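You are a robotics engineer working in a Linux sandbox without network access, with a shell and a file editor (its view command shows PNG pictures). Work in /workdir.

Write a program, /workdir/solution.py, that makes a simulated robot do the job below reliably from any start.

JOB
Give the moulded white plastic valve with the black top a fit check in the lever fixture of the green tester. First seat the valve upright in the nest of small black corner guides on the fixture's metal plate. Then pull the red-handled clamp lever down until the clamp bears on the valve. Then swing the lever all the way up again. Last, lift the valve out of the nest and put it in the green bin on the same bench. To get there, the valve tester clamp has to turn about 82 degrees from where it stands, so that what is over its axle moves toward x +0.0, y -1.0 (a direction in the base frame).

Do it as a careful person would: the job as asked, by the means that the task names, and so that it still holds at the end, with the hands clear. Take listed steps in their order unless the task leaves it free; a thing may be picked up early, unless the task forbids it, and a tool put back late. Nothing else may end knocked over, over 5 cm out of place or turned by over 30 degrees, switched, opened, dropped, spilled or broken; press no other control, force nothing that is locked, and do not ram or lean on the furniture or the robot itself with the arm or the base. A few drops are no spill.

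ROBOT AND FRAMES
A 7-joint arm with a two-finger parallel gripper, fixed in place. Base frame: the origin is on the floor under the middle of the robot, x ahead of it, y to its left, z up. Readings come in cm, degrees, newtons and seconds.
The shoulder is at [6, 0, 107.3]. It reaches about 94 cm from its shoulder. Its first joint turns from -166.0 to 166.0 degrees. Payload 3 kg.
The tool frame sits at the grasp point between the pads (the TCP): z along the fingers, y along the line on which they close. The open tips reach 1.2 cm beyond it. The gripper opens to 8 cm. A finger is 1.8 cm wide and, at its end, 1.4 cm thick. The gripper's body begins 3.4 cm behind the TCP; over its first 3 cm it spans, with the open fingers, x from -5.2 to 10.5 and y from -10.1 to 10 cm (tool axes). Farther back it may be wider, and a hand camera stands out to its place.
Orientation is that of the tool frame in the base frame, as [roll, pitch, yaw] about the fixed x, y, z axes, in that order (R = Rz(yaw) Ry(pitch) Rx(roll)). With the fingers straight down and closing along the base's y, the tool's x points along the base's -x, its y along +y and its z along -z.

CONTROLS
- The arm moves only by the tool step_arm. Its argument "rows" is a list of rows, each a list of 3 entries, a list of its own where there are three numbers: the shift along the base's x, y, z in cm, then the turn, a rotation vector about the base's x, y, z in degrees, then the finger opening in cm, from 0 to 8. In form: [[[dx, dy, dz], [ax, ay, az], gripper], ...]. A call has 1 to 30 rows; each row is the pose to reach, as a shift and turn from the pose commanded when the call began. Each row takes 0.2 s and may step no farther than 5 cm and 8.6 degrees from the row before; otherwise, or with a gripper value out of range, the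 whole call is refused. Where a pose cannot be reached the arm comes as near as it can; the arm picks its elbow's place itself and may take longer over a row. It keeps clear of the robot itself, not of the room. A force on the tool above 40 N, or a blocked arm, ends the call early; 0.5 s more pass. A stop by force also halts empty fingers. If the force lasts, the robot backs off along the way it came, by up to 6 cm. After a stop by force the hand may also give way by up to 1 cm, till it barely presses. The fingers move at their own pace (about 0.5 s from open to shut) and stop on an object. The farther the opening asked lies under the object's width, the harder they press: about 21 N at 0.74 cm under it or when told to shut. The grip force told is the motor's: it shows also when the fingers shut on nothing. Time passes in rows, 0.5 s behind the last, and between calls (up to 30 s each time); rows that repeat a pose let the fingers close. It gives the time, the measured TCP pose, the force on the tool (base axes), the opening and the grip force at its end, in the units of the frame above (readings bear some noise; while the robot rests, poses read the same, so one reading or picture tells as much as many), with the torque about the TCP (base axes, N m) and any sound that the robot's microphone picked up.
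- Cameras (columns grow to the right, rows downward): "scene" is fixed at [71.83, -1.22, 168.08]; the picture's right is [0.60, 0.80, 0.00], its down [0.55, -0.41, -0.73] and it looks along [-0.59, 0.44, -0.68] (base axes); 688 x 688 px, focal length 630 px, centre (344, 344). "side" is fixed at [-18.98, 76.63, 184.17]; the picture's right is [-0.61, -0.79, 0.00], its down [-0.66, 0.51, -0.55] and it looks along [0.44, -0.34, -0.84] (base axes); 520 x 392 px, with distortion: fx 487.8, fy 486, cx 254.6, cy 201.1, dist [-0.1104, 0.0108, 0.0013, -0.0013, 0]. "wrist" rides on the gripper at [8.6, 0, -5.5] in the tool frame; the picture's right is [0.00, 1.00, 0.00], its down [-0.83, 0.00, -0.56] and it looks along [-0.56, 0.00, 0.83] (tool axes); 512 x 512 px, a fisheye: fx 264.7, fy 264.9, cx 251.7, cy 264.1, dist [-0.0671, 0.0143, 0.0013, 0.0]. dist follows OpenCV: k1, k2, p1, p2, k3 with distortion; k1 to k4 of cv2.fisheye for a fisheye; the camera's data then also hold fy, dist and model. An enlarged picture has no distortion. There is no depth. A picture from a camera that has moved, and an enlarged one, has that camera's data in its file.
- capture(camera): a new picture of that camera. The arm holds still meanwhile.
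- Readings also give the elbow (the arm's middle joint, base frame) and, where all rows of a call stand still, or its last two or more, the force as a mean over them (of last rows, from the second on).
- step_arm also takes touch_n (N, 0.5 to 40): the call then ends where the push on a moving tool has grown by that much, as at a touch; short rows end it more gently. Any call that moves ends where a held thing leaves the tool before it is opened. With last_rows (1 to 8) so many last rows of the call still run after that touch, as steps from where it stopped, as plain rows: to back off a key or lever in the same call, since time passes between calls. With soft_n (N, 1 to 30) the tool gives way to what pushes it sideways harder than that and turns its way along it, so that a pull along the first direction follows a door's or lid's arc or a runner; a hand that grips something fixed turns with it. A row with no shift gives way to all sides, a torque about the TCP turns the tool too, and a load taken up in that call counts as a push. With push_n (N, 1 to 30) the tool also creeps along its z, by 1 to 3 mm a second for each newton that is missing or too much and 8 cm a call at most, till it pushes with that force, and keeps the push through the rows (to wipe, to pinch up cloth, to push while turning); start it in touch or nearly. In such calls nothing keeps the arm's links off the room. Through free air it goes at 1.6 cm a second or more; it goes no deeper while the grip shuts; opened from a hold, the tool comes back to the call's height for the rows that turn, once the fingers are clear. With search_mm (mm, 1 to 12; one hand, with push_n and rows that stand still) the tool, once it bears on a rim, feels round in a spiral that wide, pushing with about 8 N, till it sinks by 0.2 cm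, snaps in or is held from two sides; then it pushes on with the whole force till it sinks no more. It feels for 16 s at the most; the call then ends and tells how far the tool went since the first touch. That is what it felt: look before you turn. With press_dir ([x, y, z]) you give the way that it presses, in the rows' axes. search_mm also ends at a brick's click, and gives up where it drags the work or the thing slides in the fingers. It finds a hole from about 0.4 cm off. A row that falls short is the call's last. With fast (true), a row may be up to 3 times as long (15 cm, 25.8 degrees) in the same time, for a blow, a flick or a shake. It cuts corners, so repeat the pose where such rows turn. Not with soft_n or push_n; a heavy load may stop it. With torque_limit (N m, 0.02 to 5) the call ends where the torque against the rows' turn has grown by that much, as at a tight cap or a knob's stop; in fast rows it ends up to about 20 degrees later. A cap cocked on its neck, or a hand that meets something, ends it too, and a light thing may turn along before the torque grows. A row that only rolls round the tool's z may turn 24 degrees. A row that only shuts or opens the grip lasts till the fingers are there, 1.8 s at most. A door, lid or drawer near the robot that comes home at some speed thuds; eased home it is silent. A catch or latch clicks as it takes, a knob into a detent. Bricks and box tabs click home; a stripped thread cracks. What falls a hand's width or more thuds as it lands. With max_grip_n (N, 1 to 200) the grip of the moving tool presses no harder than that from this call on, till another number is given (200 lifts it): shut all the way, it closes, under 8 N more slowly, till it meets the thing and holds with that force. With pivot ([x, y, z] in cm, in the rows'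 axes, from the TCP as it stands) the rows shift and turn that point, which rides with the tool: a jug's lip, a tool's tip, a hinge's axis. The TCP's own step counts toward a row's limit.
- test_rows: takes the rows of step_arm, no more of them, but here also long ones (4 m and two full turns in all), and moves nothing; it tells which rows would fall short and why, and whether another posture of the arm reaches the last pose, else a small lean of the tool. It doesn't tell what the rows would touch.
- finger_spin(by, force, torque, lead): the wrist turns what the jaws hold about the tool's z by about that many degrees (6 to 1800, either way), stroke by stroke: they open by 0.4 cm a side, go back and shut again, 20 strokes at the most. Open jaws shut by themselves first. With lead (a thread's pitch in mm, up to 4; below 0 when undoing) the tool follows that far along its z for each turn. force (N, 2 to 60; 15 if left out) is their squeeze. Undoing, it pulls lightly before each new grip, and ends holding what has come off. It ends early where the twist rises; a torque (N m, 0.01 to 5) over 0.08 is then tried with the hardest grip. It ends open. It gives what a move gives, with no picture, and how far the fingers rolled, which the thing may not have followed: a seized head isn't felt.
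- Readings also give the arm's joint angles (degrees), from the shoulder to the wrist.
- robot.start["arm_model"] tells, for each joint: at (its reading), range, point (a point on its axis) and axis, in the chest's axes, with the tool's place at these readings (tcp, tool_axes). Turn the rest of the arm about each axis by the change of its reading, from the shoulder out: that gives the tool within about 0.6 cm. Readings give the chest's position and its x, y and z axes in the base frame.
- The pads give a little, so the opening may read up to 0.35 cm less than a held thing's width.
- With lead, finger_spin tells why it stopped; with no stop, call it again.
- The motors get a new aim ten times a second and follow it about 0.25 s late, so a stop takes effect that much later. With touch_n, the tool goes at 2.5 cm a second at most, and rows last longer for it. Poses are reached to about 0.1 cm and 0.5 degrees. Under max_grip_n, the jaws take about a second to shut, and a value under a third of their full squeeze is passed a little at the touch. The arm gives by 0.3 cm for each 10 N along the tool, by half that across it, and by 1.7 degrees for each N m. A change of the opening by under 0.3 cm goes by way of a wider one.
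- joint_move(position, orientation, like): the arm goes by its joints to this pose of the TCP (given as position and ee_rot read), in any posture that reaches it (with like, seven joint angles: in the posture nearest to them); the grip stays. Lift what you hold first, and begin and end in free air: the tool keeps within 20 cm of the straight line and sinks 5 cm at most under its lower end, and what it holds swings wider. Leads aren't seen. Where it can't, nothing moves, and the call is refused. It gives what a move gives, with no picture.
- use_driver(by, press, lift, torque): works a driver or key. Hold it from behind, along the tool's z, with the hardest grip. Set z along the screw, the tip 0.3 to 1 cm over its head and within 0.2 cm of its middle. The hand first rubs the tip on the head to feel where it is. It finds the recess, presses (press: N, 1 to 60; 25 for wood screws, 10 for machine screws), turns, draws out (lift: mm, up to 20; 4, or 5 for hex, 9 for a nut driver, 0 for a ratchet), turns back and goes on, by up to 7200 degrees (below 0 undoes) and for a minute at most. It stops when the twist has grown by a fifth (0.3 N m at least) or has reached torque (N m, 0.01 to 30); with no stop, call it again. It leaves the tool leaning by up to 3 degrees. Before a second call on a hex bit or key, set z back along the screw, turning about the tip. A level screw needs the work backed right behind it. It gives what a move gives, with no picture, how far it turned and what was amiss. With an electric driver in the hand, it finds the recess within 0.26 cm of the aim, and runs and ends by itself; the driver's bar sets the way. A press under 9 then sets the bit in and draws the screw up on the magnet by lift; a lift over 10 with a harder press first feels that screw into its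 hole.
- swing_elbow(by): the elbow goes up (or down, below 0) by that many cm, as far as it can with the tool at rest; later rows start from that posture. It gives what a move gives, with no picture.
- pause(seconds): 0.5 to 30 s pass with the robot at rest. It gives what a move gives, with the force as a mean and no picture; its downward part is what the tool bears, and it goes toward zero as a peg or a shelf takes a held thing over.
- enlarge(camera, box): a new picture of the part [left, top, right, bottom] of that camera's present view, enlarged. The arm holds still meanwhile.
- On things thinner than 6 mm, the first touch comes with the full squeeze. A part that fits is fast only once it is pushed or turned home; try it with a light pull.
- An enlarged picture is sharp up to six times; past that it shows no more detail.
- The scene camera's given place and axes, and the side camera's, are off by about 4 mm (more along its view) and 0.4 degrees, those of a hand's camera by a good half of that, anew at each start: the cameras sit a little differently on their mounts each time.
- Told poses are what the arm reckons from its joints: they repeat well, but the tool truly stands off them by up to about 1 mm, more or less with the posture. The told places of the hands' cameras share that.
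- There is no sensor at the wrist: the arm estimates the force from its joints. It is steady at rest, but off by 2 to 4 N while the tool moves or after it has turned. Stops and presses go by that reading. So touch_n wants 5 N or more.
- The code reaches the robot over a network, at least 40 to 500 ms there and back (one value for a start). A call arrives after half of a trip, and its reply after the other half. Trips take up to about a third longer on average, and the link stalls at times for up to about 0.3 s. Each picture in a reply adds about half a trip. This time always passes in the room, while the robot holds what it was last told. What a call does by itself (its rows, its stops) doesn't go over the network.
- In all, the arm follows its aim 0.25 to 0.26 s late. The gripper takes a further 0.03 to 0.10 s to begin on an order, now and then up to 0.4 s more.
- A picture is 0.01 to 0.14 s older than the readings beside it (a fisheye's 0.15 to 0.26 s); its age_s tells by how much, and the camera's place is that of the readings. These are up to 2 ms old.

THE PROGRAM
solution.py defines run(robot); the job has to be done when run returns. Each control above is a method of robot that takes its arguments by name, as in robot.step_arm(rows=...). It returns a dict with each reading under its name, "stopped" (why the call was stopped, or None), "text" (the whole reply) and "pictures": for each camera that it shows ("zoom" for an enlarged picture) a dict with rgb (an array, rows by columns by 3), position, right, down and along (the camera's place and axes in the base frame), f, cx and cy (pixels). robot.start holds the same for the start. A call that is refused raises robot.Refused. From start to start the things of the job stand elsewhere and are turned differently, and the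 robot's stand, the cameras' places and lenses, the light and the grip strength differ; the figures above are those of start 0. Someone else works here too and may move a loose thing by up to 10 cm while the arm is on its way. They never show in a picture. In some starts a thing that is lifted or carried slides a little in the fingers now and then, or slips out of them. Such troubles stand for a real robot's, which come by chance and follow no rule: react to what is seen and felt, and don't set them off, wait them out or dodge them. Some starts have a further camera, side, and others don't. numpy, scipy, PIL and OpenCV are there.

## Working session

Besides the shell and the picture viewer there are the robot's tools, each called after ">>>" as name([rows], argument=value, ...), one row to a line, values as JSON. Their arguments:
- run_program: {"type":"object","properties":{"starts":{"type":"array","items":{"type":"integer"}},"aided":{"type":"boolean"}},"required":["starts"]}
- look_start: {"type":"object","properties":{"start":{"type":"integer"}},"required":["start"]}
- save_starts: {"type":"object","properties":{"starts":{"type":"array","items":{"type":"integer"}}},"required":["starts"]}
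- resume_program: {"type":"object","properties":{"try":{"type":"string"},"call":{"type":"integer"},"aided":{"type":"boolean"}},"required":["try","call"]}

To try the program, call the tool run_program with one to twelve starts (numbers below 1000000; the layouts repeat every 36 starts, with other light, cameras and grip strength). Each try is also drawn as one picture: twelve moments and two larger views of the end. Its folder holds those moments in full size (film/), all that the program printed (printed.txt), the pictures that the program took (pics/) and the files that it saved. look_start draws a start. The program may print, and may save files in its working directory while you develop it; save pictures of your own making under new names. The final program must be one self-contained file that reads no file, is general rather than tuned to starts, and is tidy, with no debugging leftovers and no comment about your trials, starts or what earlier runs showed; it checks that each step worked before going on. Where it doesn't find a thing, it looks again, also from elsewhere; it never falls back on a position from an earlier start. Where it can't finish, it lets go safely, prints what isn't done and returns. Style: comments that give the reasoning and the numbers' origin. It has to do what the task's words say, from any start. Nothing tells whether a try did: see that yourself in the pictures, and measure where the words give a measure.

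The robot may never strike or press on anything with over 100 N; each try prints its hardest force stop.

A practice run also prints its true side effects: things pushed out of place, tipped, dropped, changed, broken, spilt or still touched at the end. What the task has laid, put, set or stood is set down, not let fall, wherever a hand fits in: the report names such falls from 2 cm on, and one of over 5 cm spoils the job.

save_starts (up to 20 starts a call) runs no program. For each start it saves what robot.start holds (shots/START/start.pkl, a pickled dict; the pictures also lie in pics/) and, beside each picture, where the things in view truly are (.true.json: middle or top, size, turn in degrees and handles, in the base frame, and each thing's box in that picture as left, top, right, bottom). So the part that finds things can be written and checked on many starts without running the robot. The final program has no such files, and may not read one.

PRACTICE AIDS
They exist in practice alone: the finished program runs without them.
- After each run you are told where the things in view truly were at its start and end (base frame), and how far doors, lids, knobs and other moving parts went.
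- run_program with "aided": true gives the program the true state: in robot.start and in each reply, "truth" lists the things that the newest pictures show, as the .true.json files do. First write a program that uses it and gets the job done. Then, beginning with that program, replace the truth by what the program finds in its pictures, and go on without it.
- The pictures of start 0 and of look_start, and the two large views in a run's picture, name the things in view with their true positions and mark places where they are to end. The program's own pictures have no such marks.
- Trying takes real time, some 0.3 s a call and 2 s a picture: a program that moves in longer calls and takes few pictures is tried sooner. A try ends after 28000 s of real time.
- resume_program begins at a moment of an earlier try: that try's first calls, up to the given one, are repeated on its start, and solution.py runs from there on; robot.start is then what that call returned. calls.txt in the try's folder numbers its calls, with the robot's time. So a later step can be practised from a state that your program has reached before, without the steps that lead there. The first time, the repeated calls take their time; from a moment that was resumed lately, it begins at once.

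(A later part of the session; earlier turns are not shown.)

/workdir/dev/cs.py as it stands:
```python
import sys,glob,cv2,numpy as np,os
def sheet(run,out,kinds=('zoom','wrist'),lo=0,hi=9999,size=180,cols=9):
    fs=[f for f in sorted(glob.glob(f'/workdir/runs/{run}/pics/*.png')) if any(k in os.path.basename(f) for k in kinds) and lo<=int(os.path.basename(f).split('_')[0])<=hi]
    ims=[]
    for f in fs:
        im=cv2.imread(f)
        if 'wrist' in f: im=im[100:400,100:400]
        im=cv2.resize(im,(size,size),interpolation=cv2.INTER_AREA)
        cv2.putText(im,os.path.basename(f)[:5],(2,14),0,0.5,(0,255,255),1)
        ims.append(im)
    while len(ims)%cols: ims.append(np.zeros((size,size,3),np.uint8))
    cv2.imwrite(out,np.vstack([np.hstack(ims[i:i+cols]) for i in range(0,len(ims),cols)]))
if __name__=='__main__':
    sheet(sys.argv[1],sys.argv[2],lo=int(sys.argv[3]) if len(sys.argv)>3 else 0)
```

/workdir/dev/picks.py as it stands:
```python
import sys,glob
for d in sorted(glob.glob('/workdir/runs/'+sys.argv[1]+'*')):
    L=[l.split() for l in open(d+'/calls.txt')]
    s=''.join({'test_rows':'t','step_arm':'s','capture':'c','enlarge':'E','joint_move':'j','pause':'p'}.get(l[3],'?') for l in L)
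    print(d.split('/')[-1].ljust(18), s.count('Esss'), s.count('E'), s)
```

View /tmp/s1.png

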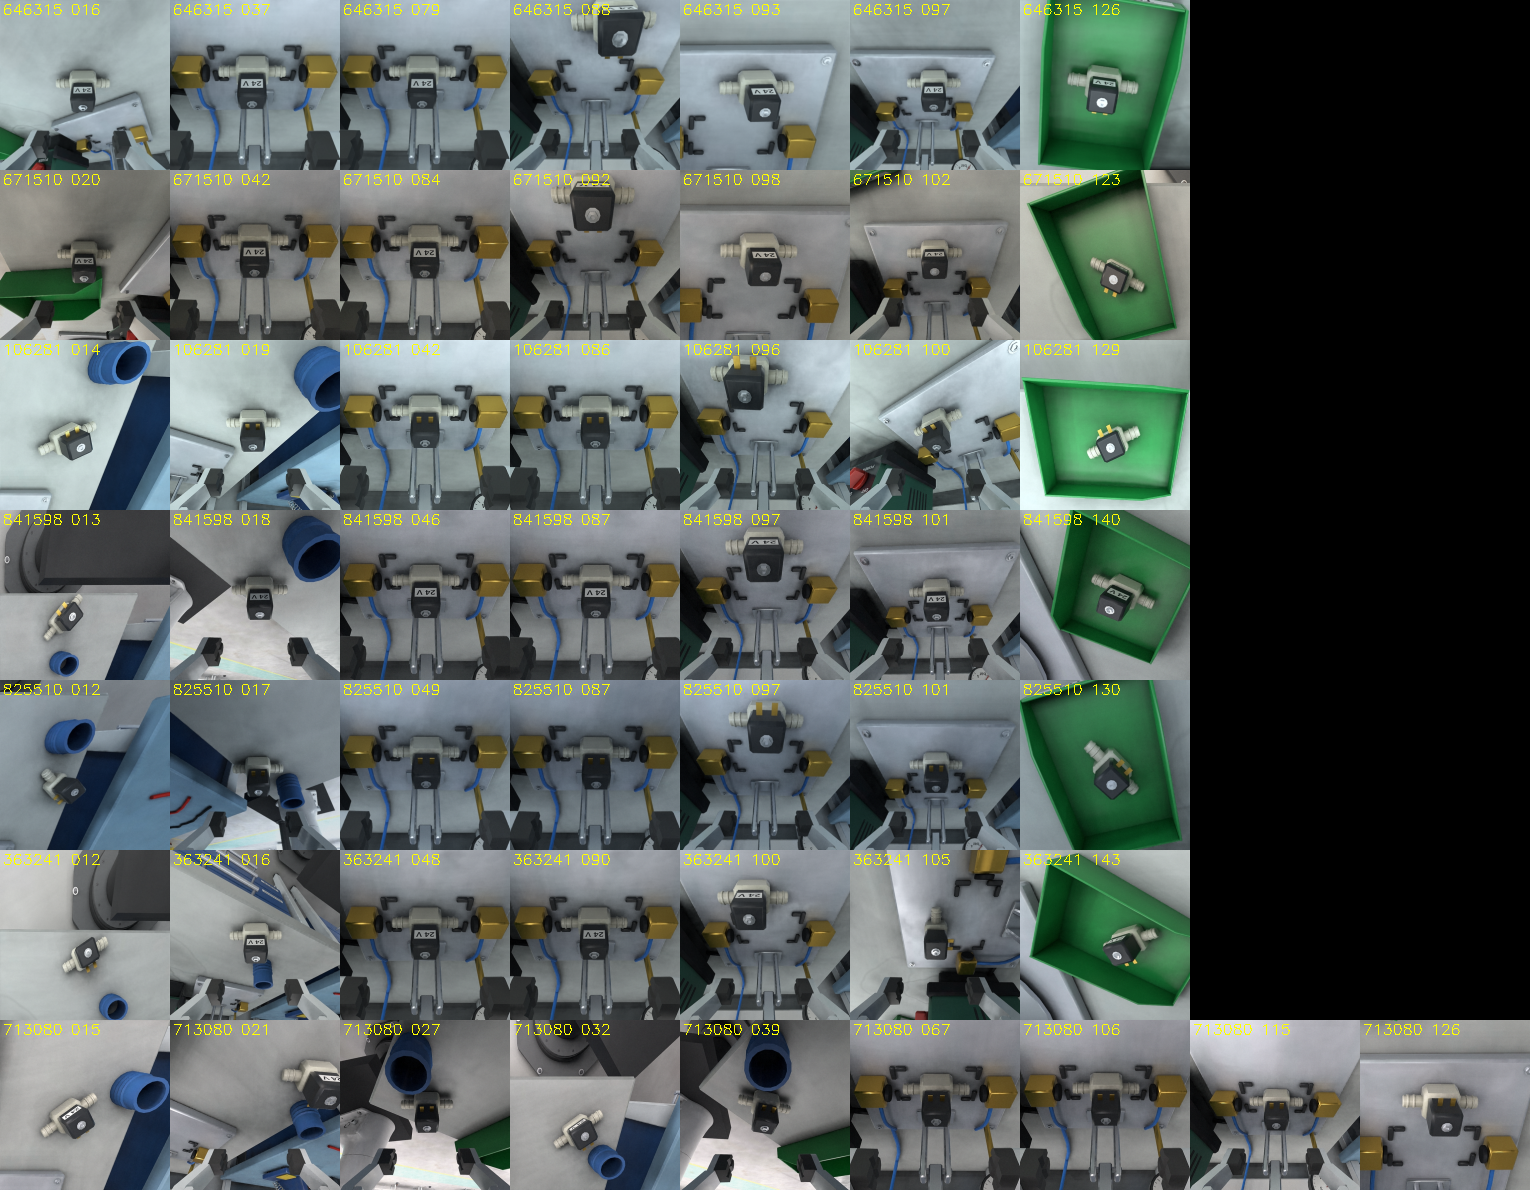

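>>> run_program(starts=[527067,845277,883403,260932,887467,398758,114314,122765,691340,554879,104374,932776])

```text
start 527067: the program ran to its end; ended at 265 s after 125 calls; force stops 0; side effects: none; picture: runs/052_start527067/film.png
truly, at the start (base frame, cm): solenoid valve middle [45.5, 6.6, 88.3], turned 74.0 degrees; valve tester nest top [65.8, 30.4, 87.0], turned -45.0 degrees; valve tester clamp middle [70.3, 35.0, 106.8], turned to 85.0 degrees (shut -3.0, open 85.0); parts bin middle [78.6, -16.8, 88.0], turned 140.0 degrees; hose cuff middle [43.5, 17.3, 87.7], turned 45.0 degrees; valve tester left sealing cup middle [60.8, 35.3, 88.7], slid to -0.0 (shut 0.0, open 2.6); valve tester power switch middle [71.8, 12.9, 95.0], turned to 90.0 degrees (shut 0.0, open 90.0)
truly, at the end (base frame, cm): solenoid valve middle [78.6, -16.9, 88.6], turned 79.0 degrees; valve tester nest top [65.8, 30.4, 87.0], turned -45.0 degrees; valve tester clamp middle [70.3, 35.0, 106.8], turned to 85.0 degrees (shut -3.0, open 85.0); parts bin middle [78.6, -16.8, 88.0], turned 140.0 degrees; valve tester start button middle [83.2, 2.2, 95.0], slid to -0.0 (shut 0.0, open 0.4); valve tester air dial middle [77.4, 7.3, 95.0], turned to 0.0 degrees (shut 0.0, open 120.0); valve tester power switch middle [71.8, 12.9, 95.0], turned to 90.0 degrees (shut 0.0, open 90.0); valve tester right sealing cup middle [70.7, 25.5, 88.7], slid to -0.0 (shut 0.0, open 2.6)
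truly, parts that move: valve tester clamp turns from -3 (shut) to 85 (open) degrees: 85 at the start, -0.7 to 85 on the way, 85 at the end; valve tester left sealing cup slides from 0 (shut) to 26 (open) mm: -0 at the start, -0 to -0 on the way, -0 at the end; valve tester power switch turns from 0 (shut) to 90 (open) degrees: 90 at the start, 90 to 90 on the way, 90 at the end; valve tester air dial turns from 0 (shut) to 120 (open) degrees: 0 at the start, 0 to 0 on the way, 0 at the end; valve tester start button slides from 0 (shut) to 4 (open) mm: -0 at the start, -0 to -0 on the way, -0 at the end; valve tester right sealing cup slides from 0 (shut) to 26 (open) mm: -0 at the start, -0 to -0 on the way, -0 at the end; valve bench top drawer slides from 0 (shut) to 382 (open) mm: 0 at the start, 0 to 0 on the way, 0 at the end; valve bench middle drawer slides from 0 (shut) to 382 (open) mm: 0 at the start, 0 to 0 on the way, 0 at the end

start 845277: the program ran to its end; ended at 187 s after 106 calls; force stops 0; side effects: none; picture: runs/052_start845277/film.png
truly, at the start (base frame, cm): solenoid valve middle [40.7, 7.7, 88.3], turned -119.0 degrees; valve tester nest top [58.7, 23.3, 87.0], turned -45.0 degrees; valve tester clamp middle [63.3, 27.9, 106.8], turned to 85.0 degrees (shut -3.0, open 85.0); parts bin middle [61.1, -19.2, 88.0], turned -140.0 degrees; valve tester power switch middle [64.8, 5.8, 95.0], turned to 90.0 degrees (shut 0.0, open 90.0); valve tester air dial middle [70.3, 0.3, 95.0], turned to 0.0 degrees (shut 0.0, open 120.0); valve tester right sealing cup middle [63.6, 18.4, 88.7], slid to -0.0 (shut 0.0, open 2.6); valve tester left sealing cup middle [53.8, 28.3, 88.7], slid to -0.0 (shut 0.0, open 2.6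); hose cuff middle [26.9, 11.4, 87.7], turned 45.0 degrees
truly, at the end (base frame, cm): solenoid valve middle [61.9, -20.3, 88.6], turned -81.0 degrees; valve tester nest top [58.7, 23.3, 87.0], turned -45.0 degrees; valve tester clamp middle [63.3, 27.9, 106.8], turned to 85.0 degrees (shut -3.0, open 85.0); parts bin middle [61.1, -19.2, 88.0], turned -140.0 degrees; valve tester start button middle [76.2, -4.9, 95.0], slid to -0.0 (shut 0.0, open 0.4); valve tester air dial middle [70.3, 0.3, 95.0], turned to 0.0 degrees (shut 0.0, open 120.0); valve tester power switch middle [64.8, 5.8, 95.0], turned to 90.0 degrees (shut 0.0, open 90.0); valve tester right sealing cup middle [63.6, 18.4, 88.7], slid to -0.0 (shut 0.0, open 2.6)
truly, parts that move: valve tester clamp turns from -3 (shut) to 85 (open) degrees: 85 at the start, -0.7 to 85 on the way, 85 at the end; valve tester power switch turns from 0 (shut) to 90 (open) degrees: 90 at the start, 90 to 90 on the way, 90 at the end; valve tester air dial turns from 0 (shut) to 120 (open) degrees: 0 at the start, 0 to 0 on the way, 0 at the end; valve tester right sealing cup slides from 0 (shut) to 26 (open) mm: -0 at the start, -0 to -0 on the way, -0 at the end; valve tester left sealing cup slides from 0 (shut) to 26 (open) mm: -0 at the start, -0 to -0 on the way, -0 at the end; valve tester start button slides from 0 (shut) to 4 (open) mm: -0 at the start, -0 to -0 on the way, -0 at the end; valve bench top drawer slides from 0 (shut) to 382 (open) mm: 0 at the start, 0 to 0 on the way, 0 at the end; valve bench middle drawer slides from 0 (shut) to 382 (open) mm: 0 at the start, 0 to 0 on the way, 0 at the end

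start 883403: the program ran to its end; ended at 428 s after 239 calls; force stops 0; side effects: none; picture: runs/052_start883403/film.png
truly, at the start (base frame, cm): solenoid valve middle [10.8, 29.6, 88.3], turned 161.0 degrees; valve tester nest top [15.0, 63.0, 87.0], turned 0.0 degrees; valve tester clamp middle [15.0, 69.5, 106.8], turned to 85.0 degrees (shut -3.0, open 85.0); parts bin middle [51.5, 35.4, 88.0], turned 111.0 degrees; valve tester power switch middle [31.7, 54.9, 95.0], turned to 90.0 degrees (shut 0.0, open 90.0); valve tester air dial middle [39.5, 54.9, 95.0], turned to 0.0 degrees (shut 0.0, open 120.0); water strainer middle [28.4, 82.2, 148.5], turned -3.0 degrees; valve tester start button middle [47.3, 55.4, 95.0], slid to -0.0 (shut 0.0, open 0.4); valve tester right sealing cup middle [22.0, 63.0, 88.7], slid to -0.0 (shut 0.0, open 2.6)
truly, at the end (base frame, cm): solenoid valve middle [51.7, 35.0, 88.6], turned 171.0 degrees; valve tester nest top [15.0, 63.0, 87.0], turned 0.0 degrees; valve tester clamp middle [15.0, 69.5, 106.8], turned to 85.0 degrees (shut -3.0, open 85.0); parts bin middle [51.5, 35.4, 88.0], turned 111.0 degrees; valve tester start button middle [47.3, 55.4, 95.0], slid to -0.0 (shut 0.0, open 0.4); valve tester air dial middle [39.5, 54.9, 95.0], turned to 0.0 degrees (shut 0.0, open 120.0); valve tester power switch middle [31.7, 54.9, 95.0], turned to 90.0 degrees (shut 0.0, open 90.0); valve tester right sealing cup middle [22.0, 63.0, 88.7], slid to -0.0 (shut 0.0, open 2.6)
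truly, parts that move: valve tester clamp turns from -3 (shut) to 85 (open) degrees: 85 at the start, -0.7 to 85 on the way, 85 at the end; valve tester power switch turns from 0 (shut) to 90 (open) degrees: 90 at the start, 90 to 90 on the way, 90 at the end; valve tester air dial turns from 0 (shut) to 120 (open) degrees: 0 at the start, 0 to 0 on the way, 0 at the end; valve tester start button slides from 0 (shut) to 4 (open) mm: -0 at the start, -0 to -0 on the way, -0 at the end; valve tester right sealing cup slides from 0 (shut) to 26 (open) mm: -0 at the start, -0 to -0 on the way, -0 at the end; valve tester left sealing cup slides from 0 (shut) to 26 (open) mm: -0 at the start, -0 to -0 on the way, -0 at the end; valve bench top drawer slides from 0 (shut) to 382 (open) mm: 0 at the start, 0 to 0 on the way, 0 at the end; valve bench middle drawer slides from 0 (shut) to 382 (open) mm: 0 at the start, 0 to 0 on the way, 0 at the end

start 260932: the program ran to its end; ended at 181 s after 99 calls; force stops 0; side effects: none; picture: runs/052_start260932/film.png
truly, at the start (base frame, cm): solenoid valve middle [33.2, 20.6, 88.3], turned -129.0 degrees; valve tester nest top [62.2, 26.9, 87.0], turned -45.0 degrees; valve tester clamp middle [66.8, 31.4, 106.8], turned to 85.0 degrees (shut -3.0, open 85.0); parts bin middle [49.6, 3.0, 88.0], turned -94.0 degrees
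truly, at the end (base frame, cm): solenoid valve middle [50.4, 3.0, 88.6], turned -96.0 degrees; valve tester nest top [62.2, 26.9, 87.0], turned -45.0 degrees; valve tester clamp middle [66.8, 31.4, 106.8], turned to 85.0 degrees (shut -3.0, open 85.0); parts bin middle [49.6, 3.0, 88.0], turned -95.0 degrees; valve tester power switch middle [68.3, 9.3, 95.0], turned to 90.0 degrees (shut 0.0, open 90.0); valve tester air dial middle [73.8, 3.8, 95.0], turned to 0.0 degrees (shut 0.0, open 120.0); hose cuff middle [38.6, 15.1, 87.7], turned 45.0 degrees; valve tester start button middle [79.7, -1.3, 95.0], slid to -0.0 (shut 0.0, open 0.4); valve tester left sealing cup middle [57.3, 31.8, 88.7], slid to -0.0 (shut 0.0, open 2.6)
truly, parts that move: valve tester clamp turns from -3 (shut) to 85 (open) degrees: 85 at the start, -0.7 to 85 on the way, 85 at the end; valve tester power switch turns from 0 (shut) to 90 (open) degrees: 90 at the start, 90 to 90 on the way, 90 at the end; valve tester left sealing cup slides from 0 (shut) to 26 (open) mm: -0 at the start, -0 to -0 on the way, -0 at the end; valve tester air dial turns from 0 (shut) to 120 (open) degrees: 0 at the start, 0 to 0 on the way, 0 at the end; valve tester start button slides from 0 (shut) to 4 (open) mm: -0 at the start, -0 to -0 on the way, -0 at the end; valve tester right sealing cup slides from 0 (shut) to 26 (open) mm: -0 at the start, -0 to -0 on the way, -0 at the end; valve bench top drawer slides from 0 (shut) to 382 (open) mm: 0 at the start, 0 to 0 on the way, 0 at the end; solder station heat knob turns from 0 (shut) to 270 (open) degrees: 0 at the start, 0 to 0 on the way, 0 at the end

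start 887467: the program ran to its end; ended at 242 s after 124 calls; force stops 0; side effects: none; picture: runs/052_start887467/film.png
truly, at the start (base frame, cm): solenoid valve middle [4.0, 47.3, 88.3], turned -25.0 degrees; valve tester nest top [20.0, 68.0, 87.0], turned 0.0 degrees; valve tester clamp middle [20.0, 74.5, 106.8], turned to 85.0 degrees (shut -3.0, open 85.0); parts bin middle [67.3, 52.0, 88.0], turned 150.0 degrees
truly, at the end (base frame, cm): solenoid valve middle [66.9, 52.5, 88.6], turned -89.0 degrees; valve tester nest top [20.0, 68.0, 87.0], turned 0.0 degrees; valve tester clamp middle [20.0, 74.5, 106.8], turned to 85.0 degrees (shut -3.0, open 85.0); parts bin middle [67.3, 52.0, 88.0], turned 150.0 degrees; valve tester start button middle [52.3, 60.4, 95.0], slid to -0.0 (shut 0.0, open 0.4); valve tester air dial middle [44.5, 59.9, 95.0], turned to 0.0 degrees (shut 0.0, open 120.0); valve tester power switch middle [36.7, 59.9, 95.0], turned to 90.0 degrees (shut 0.0, open 90.0); valve tester right sealing cup middle [27.0, 68.0, 88.7], slid to -0.0 (shut 0.0, open 2.6)
truly, parts that move: valve tester clamp turns from -3 (shut) to 85 (open) degrees: 85 at the start, -0.7 to 85 on the way, 85 at the end; valve tester power switch turns from 0 (shut) to 90 (open) degrees: 90 at the start, 90 to 90 on the way, 90 at the end; valve tester air dial turns from 0 (shut) to 120 (open) degrees: 0 at the start, 0 to 0 on the way, 0 at the end; valve tester left sealing cup slides from 0 (shut) to 26 (open) mm: -0 at the start, -0 to -0 on the way, -0 at the end; valve tester right sealing cup slides from 0 (shut) to 26 (open) mm: -0 at the start, -0 to -0 on the way, -0 at the end; valve tester start button slides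 from 0 (shut) to 4 (open) mm: -0 at the start, -0 to -0 on the way, -0 at the end; valve bench top drawer slides from 0 (shut) to 382 (open) mm: 0 at the start, 0 to 0 on the way, 0 at the end; solder station heat knob turns from 0 (shut) to 270 (open) degrees: 0 at the start, 0 to 0 on the way, 0 at the end

start 398758: the program ran to its end; ended at 219 s after 100 calls; force stops 0; side effects: none; picture: runs/052_start398758/film.png
truly, at the start (base frame, cm): solenoid valve middle [33.2, 36.2, 88.3], turned -155.0 degrees; valve tester nest top [25.0, 63.0, 87.0], turned 0.0 degrees; valve tester clamp middle [25.0, 69.5, 106.8], turned to 85.0 degrees (shut -3.0, open 85.0); parts bin middle [51.5, 42.9, 88.0], turned -169.0 degrees
truly, at the end (base frame, cm): solenoid valve middle [51.1, 42.8, 88.6], turned 131.0 degrees; valve tester nest top [25.0, 63.0, 87.0], turned 0.0 degrees; valve tester clamp middle [25.0, 69.5, 106.8], turned to 85.0 degrees (shut -3.0, open 85.0); parts bin middle [51.5, 42.9, 88.0], turned -169.0 degrees; valve tester start button middle [57.3, 55.4, 95.0], slid to -0.0 (shut 0.0, open 0.4); valve tester air dial middle [49.5, 54.9, 95.0], turned to 0.0 degrees (shut 0.0, open 120.0); valve tester power switch middle [41.7, 54.9, 95.0], turned to 90.0 degrees (shut 0.0, open 90.0); hose cuff middle [22.7, 38.0, 87.7], turned 90.0 degrees; valve tester right sealing cup middle [32.0, 63.0, 88.7], slid to -0.0 (shut 0.0, open 2.6)
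truly, parts that move: valve tester clamp turns from -3 (shut) to 85 (open) degrees: 85 at the start, -0.7 to 85 on the way, 85 at the end; valve tester power switch turns from 0 (shut) to 90 (open) degrees: 90 at the start, 90 to 90 on the way, 90 at the end; valve tester air dial turns from 0 (shut) to 120 (open) degrees: 0 at the start, 0 to 0 on the way, 0 at the end; valve tester start button slides from 0 (shut) to 4 (open) mm: -0 at the start, -0 to -0 on the way, -0 at the end; valve tester right sealing cup slides from 0 (shut) to 26 (open) mm: -0 at the start, -0 to -0 on the way, -0 at the end; valve tester left sealing cup slides from 0 (shut) to 26 (open) mm: -0 at the start, -0 to -0 on the way, -0 at the end; valve bench top drawer slides from 0 (shut) to 382 (open) mm: 0 at the start, 0 to 0 on the way, 0 at the end; valve bench middle drawer slides from 0 (shut) to 382 (open) mm: 0 at the start, 0 to 0 on the way, 0 at the end

start 114314: the program ran to its end; ended at 227 s after 110 calls; force stops 0; side effects: none; picture: runs/052_start114314/film.png
truly, at the start (base frame, cm): solenoid valve middle [17.3, 29.1, 88.3], turned 15.0 degrees; valve tester nest top [20.0, 63.0, 87.0], turned 0.0 degrees; valve tester clamp middle [20.0, 69.5, 106.8], turned to 85.0 degrees (shut -3.0, open 85.0); parts bin middle [56.3, 43.6, 88.0], turned 57.0 degrees
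truly, at the end (base frame, cm): solenoid valve middle [56.2, 43.3, 88.6], turned -43.0 degrees; valve tester nest top [20.0, 63.0, 87.0], turned 0.0 degrees; valve tester clamp middle [20.0, 69.5, 106.8], turned to 85.0 degrees (shut -3.0, open 85.0); parts bin middle [56.3, 43.6, 88.0], turned 57.0 degrees; valve tester start button middle [52.3, 55.4, 95.0], slid to -0.0 (shut 0.0, open 0.4); valve tester air dial middle [44.5, 54.9, 95.0], turned to 0.0 degrees (shut 0.0, open 120.0); valve tester power switch middle [36.7, 54.9, 95.0], turned to 90.0 degrees (shut 0.0, open 90.0); valve tester right sealing cup middle [27.0, 63.0, 88.7], slid to -0.0 (shut 0.0, open 2.6)
truly, parts that move: valve tester clamp turns from -3 (shut) to 85 (open) degrees: 85 at the start, -0.7 to 85 on the way, 85 at the end; valve tester power switch turns from 0 (shut) to 90 (open) degrees: 90 at the start, 90 to 90 on the way, 90 at the end; valve tester air dial turns from 0 (shut) to 120 (open) degrees: 0 at the start, 0 to 0 on the way, 0 at the end; valve tester start button slides from 0 (shut) to 4 (open) mm: -0 at the start, -0 to -0 on the way, -0 at the end; valve tester right sealing cup slides from 0 (shut) to 26 (open) mm: -0 at the start, -0 to -0 on the way, -0 at the end; valve tester left sealing cup slides from 0 (shut) to 26 (open) mm: -0 at the start, -0 to -0 on the way, -0 at the end; valve bench middle drawer slides from 0 (shut) to 382 (open) mm: 0 at the start, 0 to 0 on the way, 0 at the end

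start 122765: the program ran to its end; ended at 227 s after 114 calls; force stops 0; side effects: none; picture: runs/052_start122765/film.png
truly, at the start (base frame, cm): solenoid valve middle [39.3, 17.0, 88.3], turned 119.0 degrees; valve tester nest top [73.0, 20.0, 87.0], turned -90.0 degrees; valve tester clamp middle [79.5, 20.0, 106.8], turned to 85.0 degrees (shut -3.0, open 85.0); parts bin middle [50.0, -8.4, 88.0], turned 85.0 degrees
truly, at the end (base frame, cm): solenoid valve middle [49.8, -8.3, 88.6], turned 85.0 degrees; valve tester nest top [73.0, 20.0, 87.0], turned -90.0 degrees; valve tester clamp middle [79.5, 20.0, 106.8], turned to 85.0 degrees (shut -3.0, open 85.0); parts bin middle [50.0, -8.4, 88.0], turned 85.0 degrees; valve tester start button middle [65.4, -12.3, 95.0], slid to -0.0 (shut 0.0, open 0.4); valve tester air dial middle [64.9, -4.5, 95.0], turned to 0.0 degrees (shut 0.0, open 120.0); valve tester power switch middle [64.9, 3.3, 95.0], turned to 90.0 degrees (shut 0.0, open 90.0); valve tester right sealing cup middle [73.0, 13.0, 88.7], slid to -0.0 (shut 0.0, open 2.6)
truly, parts that move: valve tester clamp turns from -3 (shut) to 85 (open) degrees: 85 at the start, -0.7 to 85 on the way, 85 at the end; valve tester power switch turns from 0 (shut) to 90 (open) degrees: 90 at the start, 90 to 90 on the way, 90 at the end; valve tester air dial turns from 0 (shut) to 120 (open) degrees: 0 at the start, 0 to 0 on the way, 0 at the end; valve tester right sealing cup slides from 0 (shut) to 26 (open) mm: -0 at the start, -0 to -0 on the way, -0 at the end; valve tester start button slides from 0 (shut) to 4 (open) mm: -0 at the start, -0 to -0 on the way, -0 at the end; valve tester left sealing cup slides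 from 0 (shut) to 26 (open) mm: -0 at the start, -0 to -0 on the way, -0 at the end; valve bench top drawer slides from 0 (shut) to 382 (open) mm: 0 at the start, 0 to 0 on the way, 0 at the end; valve bench middle drawer slides from 0 (shut) to 382 (open) mm: 0 at the start, 0 to 0 on the way, 0 at the end

start 691340: the program ran to its end; ended at 235 s after 113 calls; force stops 0; side effects: none; picture: runs/052_start691340/film.png
truly, at the start (base frame, cm): solenoid valve middle [13.0, 31.2, 88.3], turned 165.0 degrees; valve tester nest top [20.0, 63.0, 87.0], turned 0.0 degrees; valve tester clamp middle [20.0, 69.5, 106.8], turned to 85.0 degrees (shut -3.0, open 85.0); parts bin middle [37.5, 38.1, 88.0], turned 4.0 degrees; valve tester left sealing cup middle [13.0, 63.0, 88.7], slid to -0.0 (shut 0.0, open 2.6); hose cuff middle [14.4, 38.0, 87.7], turned 90.0 degrees; valve tester power switch middle [36.7, 54.9, 95.0], turned to 90.0 degrees (shut 0.0, open 90.0)
truly, at the end (base frame, cm): solenoid valve middle [37.4, 38.2, 88.6], turned -36.0 degrees; valve tester nest top [20.0, 63.0, 87.0], turned 0.0 degrees; valve tester clamp middle [20.0, 69.5, 106.8], turned to 85.0 degrees (shut -3.0, open 85.0); parts bin middle [37.5, 38.1, 88.0], turned 4.0 degrees; valve tester power switch middle [36.7, 54.9, 95.0], turned to 90.0 degrees (shut 0.0, open 90.0); valve tester air dial middle [44.5, 54.9, 95.0], turned to 0.0 degrees (shut 0.0, open 120.0); hose cuff middle [14.4, 38.0, 87.7], turned 90.0 degrees; valve tester start button middle [52.3, 55.4, 95.0], slid to -0.0 (shut 0.0, open 0.4); valve tester right sealing cup middle [27.0, 63.0, 88.7], slid to -0.0 (shut 0.0, open 2.6); valve tester left sealing cup middle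 [13.0, 63.0, 88.7], slid to -0.0 (shut 0.0, open 2.6)
truly, parts that move: valve tester clamp turns from -3 (shut) to 85 (open) degrees: 85 at the start, -0.7 to 85 on the way, 85 at the end; valve tester left sealing cup slides from 0 (shut) to 26 (open) mm: -0 at the start, -0 to -0 on the way, -0 at the end; valve tester power switch turns from 0 (shut) to 90 (open) degrees: 90 at the start, 90 to 90 on the way, 90 at the end; valve tester air dial turns from 0 (shut) to 120 (open) degrees: 0 at the start, 0 to 0 on the way, 0 at the end; valve tester right sealing cup slides from 0 (shut) to 26 (open) mm: -0 at the start, -0 to -0 on the way, -0 at the end; valve tester start button slides from 0 (shut) to 4 (open) mm: -0 at the start, -0 to -0 on the way, -0 at the end; valve bench top drawer slides from 0 (shut) to 382 (open) mm: 0 at the start, 0 to 0 on the way, 0 at the end; valve bench middle drawer slides from 0 (shut) to 382 (open) mm: 0 at the start, 0 to 0 on the way, 0 at the end

start 554879: the program ran to its end; ended at 306 s after 143 calls; force stops 0; side effects: none; picture: runs/052_start554879/film.png
truly, at the start (base frame, cm): solenoid valve middle [28.7, 32.9, 88.3], turned 174.0 degrees; valve tester nest top [20.0, 68.0, 87.0], turned 0.0 degrees; valve tester clamp middle [20.0, 74.5, 106.8], turned to 85.0 degrees (shut -3.0, open 85.0); parts bin middle [53.0, 42.2, 88.0], turned -72.0 degrees
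truly, at the end (base frame, cm): solenoid valve middle [53.0, 42.4, 88.6], turned 149.0 degrees; valve tester nest top [20.0, 68.0, 87.0], turned 0.0 degrees; valve tester clamp middle [20.0, 74.5, 106.8], turned to 85.0 degrees (shut -3.0, open 85.0); parts bin middle [53.0, 42.2, 88.0], turned -72.0 degrees; valve tester start button middle [52.3, 60.4, 95.0], slid to -0.0 (shut 0.0, open 0.4); valve tester air dial middle [44.5, 59.9, 95.0], turned to 0.0 degrees (shut 0.0, open 120.0); valve tester power switch middle [36.7, 59.9, 95.0], turned to 90.0 degrees (shut 0.0, open 90.0); valve tester right sealing cup middle [27.0, 68.0, 88.7], slid to -0.0 (shut 0.0, open 2.6)
truly, parts that move: valve tester clamp turns from -3 (shut) to 85 (open) degrees: 85 at the start, -0.7 to 85 on the way, 85 at the end; valve tester power switch turns from 0 (shut) to 90 (open) degrees: 90 at the start, 90 to 90 on the way, 90 at the end; valve tester air dial turns from 0 (shut) to 120 (open) degrees: 0 at the start, 0 to 0 on the way, 0 at the end; valve tester start button slides from 0 (shut) to 4 (open) mm: -0 at the start, -0 to -0 on the way, -0 at the end; valve tester right sealing cup slides from 0 (shut) to 26 (open) mm: -0 at the start, -0 to -0 on the way, -0 at the end; valve tester left sealing cup slides from 0 (shut) to 26 (open) mm: -0 at the start, -0 to -0 on the way, -0 at the end; valve bench top drawer slides from 0 (shut) to 382 (open) mm: 0 at the start, 0 to 0 on the way, 0 at the end; valve bench middle drawer slides from 0 (shut) to 382 (open) mm: 0 at the start, 0 to 0 on the way, 0 at the end

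start 104374: the program ran to its end; ended at 328 s after 167 calls; force stops 0; side effects: none; picture: runs/052_start104374/film.png
truly, at the start (base frame, cm): solenoid valve middle [15.7, 40.0, 88.3], turned -112.0 degrees; valve tester nest top [20.0, 68.0, 87.0], turned 0.0 degrees; valve tester clamp middle [20.0, 74.5, 106.8], turned to 85.0 degrees (shut -3.0, open 85.0); parts bin middle [56.9, 44.7, 88.0], turned -170.0 degrees
truly, at the end (base frame, cm): solenoid valve middle [57.2, 44.8, 88.6], turned 131.0 degrees; valve tester nest top [20.0, 68.0, 87.0], turned 0.0 degrees; valve tester clamp middle [20.0, 74.5, 106.8], turned to 85.0 degrees (shut -3.0, open 85.0); parts bin middle [56.9, 44.7, 88.0], turned -170.0 degrees; valve tester start button middle [52.3, 60.4, 95.0], slid to -0.0 (shut 0.0, open 0.4); valve tester air dial middle [44.5, 59.9, 95.0], turned to 0.0 degrees (shut 0.0, open 120.0); valve tester power switch middle [36.7, 59.9, 95.0], turned to 90.0 degrees (shut 0.0, open 90.0)
truly, parts that move: valve tester clamp turns from -3 (shut) to 85 (open) degrees: 85 at the start, -0.7 to 85 on the way, 85 at the end; valve tester power switch turns from 0 (shut) to 90 (open) degrees: 90 at the start, 90 to 90 on the way, 90 at the end; valve tester air dial turns from 0 (shut) to 120 (open) degrees: 0 at the start, 0 to 0 on the way, 0 at the end; valve tester start button slides from 0 (shut) to 4 (open) mm: -0 at the start, -0 to -0 on the way, -0 at the end; valve tester left sealing cup slides from 0 (shut) to 26 (open) mm: -0 at the start, -0 to -0 on the way, -0 at the end; valve tester right sealing cup slides from 0 (shut) to 26 (open) mm: -0 at the start, -0 to -0 on the way, -0 at the end; valve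 bench top drawer slides from 0 (shut) to 382 (open) mm: 0 at the start, 0 to 0 on the way, 0 at the end; valve bench middle drawer slides from 0 (shut) to 382 (open) mm: 0 at the start, 0 to 0 on the way, 0 at the end

start 932776: the program ran to its end; ended at 212 s after 98 calls; force stops 0; side effects: none; picture: runs/052_start932776/film.png
truly, at the start (base frame, cm): solenoid valve middle [18.9, 33.0, 88.3], turned 178.0 degrees; valve tester nest top [25.0, 63.0, 87.0], turned 0.0 degrees; valve tester clamp middle [25.0, 69.5, 106.8], turned to 85.0 degrees (shut -3.0, open 85.0); parts bin middle [43.5, 38.8, 88.0], turned -164.0 degrees; solder station heat knob middle [-29.8, 59.0, 87.8], turned to 0.0 degrees (shut 0.0, open 270.0); solder station middle [-25.0, 67.2, 91.8], turned 0.0 degrees; hose cuff middle [7.1, 38.0, 87.7], turned 90.0 degrees; cable offcut middle [-31.0, 41.0, 85.4]; cable offcut middle [-31.0, 34.1, 85.4]
truly, at the end (base frame, cm): solenoid valve middle [43.1, 38.8, 88.6], turned 136.0 degrees; valve tester nest top [25.0, 63.0, 87.0], turned 0.0 degrees; valve tester clamp middle [25.0, 69.5, 106.8], turned to 85.0 degrees (shut -3.0, open 85.0); parts bin middle [43.5, 38.8, 88.0], turned -164.0 degrees; valve tester power switch middle [41.7, 54.9, 95.0], turned to 90.0 degrees (shut 0.0, open 90.0); valve tester air dial middle [49.5, 54.9, 95.0], turned to 0.0 degrees (shut 0.0, open 120.0); valve tester start button middle [57.3, 55.4, 95.0], slid to -0.0 (shut 0.0, open 0.4); valve tester right sealing cup middle [32.0, 63.0, 88.7], slid to -0.0 (shut 0.0, open 2.6); valve tester left sealing cup middle [18.0, 63.0, 88.7], slid to -0.0 (shut 0.0, open 2.6); hose cuff middle [7.1, 38.0, 87.7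], turned 90.0 degrees
truly, parts that move: valve tester clamp turns from -3 (shut) to 85 (open) degrees: 85 at the start, -0.7 to 85 on the way, 85 at the end; solder station heat knob turns from 0 (shut) to 270 (open) degrees: 0 at the start, 0 to 0 on the way, 0 at the end; valve tester left sealing cup slides from 0 (shut) to 26 (open) mm: -0 at the start, -0 to -0 on the way, -0 at the end; valve tester power switch turns from 0 (shut) to 90 (open) degrees: 90 at the start, 90 to 90 on the way, 90 at the end; valve tester right sealing cup slides from 0 (shut) to 26 (open) mm: -0 at the start, -0 to -0 on the way, -0 at the end; valve tester air dial turns from 0 (shut) to 120 (open) degrees: 0 at the start, 0 to 0 on the way, 0 at the end; valve tester start button slides from 0 (shut) to 4 (open) mm: -0 at the start, -0 to -0 on the way, -0 at the end; valve bench top drawer slides from 0 (shut) to 382 (open) mm: 0 at the start, 0 to 0 on the way, 0 at the end
```

```bash
cd /workdir && cp solution.py dev/final_v3.py; python dev/picks.py 052; python dev/cs.py 052_start883403 /tmp/s1.png 0
```

```text
052_start104374    6 14 tscEsEscEtsEssstscctscctscctsssssEsccssssssssssspssssssssspssccsEssjctssEssssssscEtssEssssssjcEtsEssstscctscctsssstsEssstscctscctscctsssstsEssstscctscctscctscctssssscE
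052_start114314    2 9 tscEsEscEtsssEtssEssstscctscctscctsssssEsccsssssssssssspssssssssspssccsEssctssEssstscctscctscctscctscctssssscE
052_start122765    2 11 tssjcEsEscEEtsEscEtsEssstscctscctscctscctsssssEsccsssssssssssspssssssssspssccsEssjctssEssstscctscctscctscctssssscE
052_start260932    2 9 tssjcEsEscEtssEtsEssstscctscctsssssEsccsssssssssssspssssssssspssccsEsjctssEssstscctscctscctsssssjcE
052_start398758    2 8 tsscEsEscEtsEssstscctscctscctsssssEsccssssssssssspssssssssspssccsEssctssEssstscctscctscctscctssssscE
052_start527067    4 12 tscEsEscEtsEsssssscEtsEssstscctscctscctsssssEsccsssssssssssspsssssssssspssccsEssctssEssstscctscctsssscEtsEssstscctscctssssscE
052_start554879    5 14 tscEsEscEtsEsssssscEtsEssstscctscctscctsssssEsccsssssssssssspssssssssspssccsEssctssEssssssscEtssEssstssssjcEtssEssstscctscctscctscctscctssssscE
052_start691340    3 10 tscEsEscEtssEssstscctscctscctscctsssssEsccsssssssssspssssssssspssccsEsjctssEssstsssscEtssEssstscctscctscctssssscE
052_start845277    2 10 tscEsEscEtsEtsEtsEssstscctscctsssssEsccssssssssssspsssssssssspssccsEssctssEssstscctscctscctscctscctssssscE
052_start883403    7 19 tscEsEscEtssEsscEtssEssssssscEtssEssstssssscEtsEssstscctscctscctsssssEsccsssssssssssspsssssssssspssccsEssctssEsssssssjcEtssEssstscctscctscctscctsscctsstsscctssttsccttsccsstsEtsEssstscctscctscctscctssssssctsEssstscctscctscctscctscctsssssjcE
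052_start887467    3 10 tssjcEsEscEtssEsssssscEtsEssstscctscctsssssEsccssssssssssspssssssssspssccsEssjctssEssstscctscctscctscctscctscctscctssssssccE
052_start932776    2 9 tsscEsEscEtssEtsEssstscctscctsssssEsccssssssssssssspssssssssspssccsEsctssEssstscctscctscctsssssjcE
```

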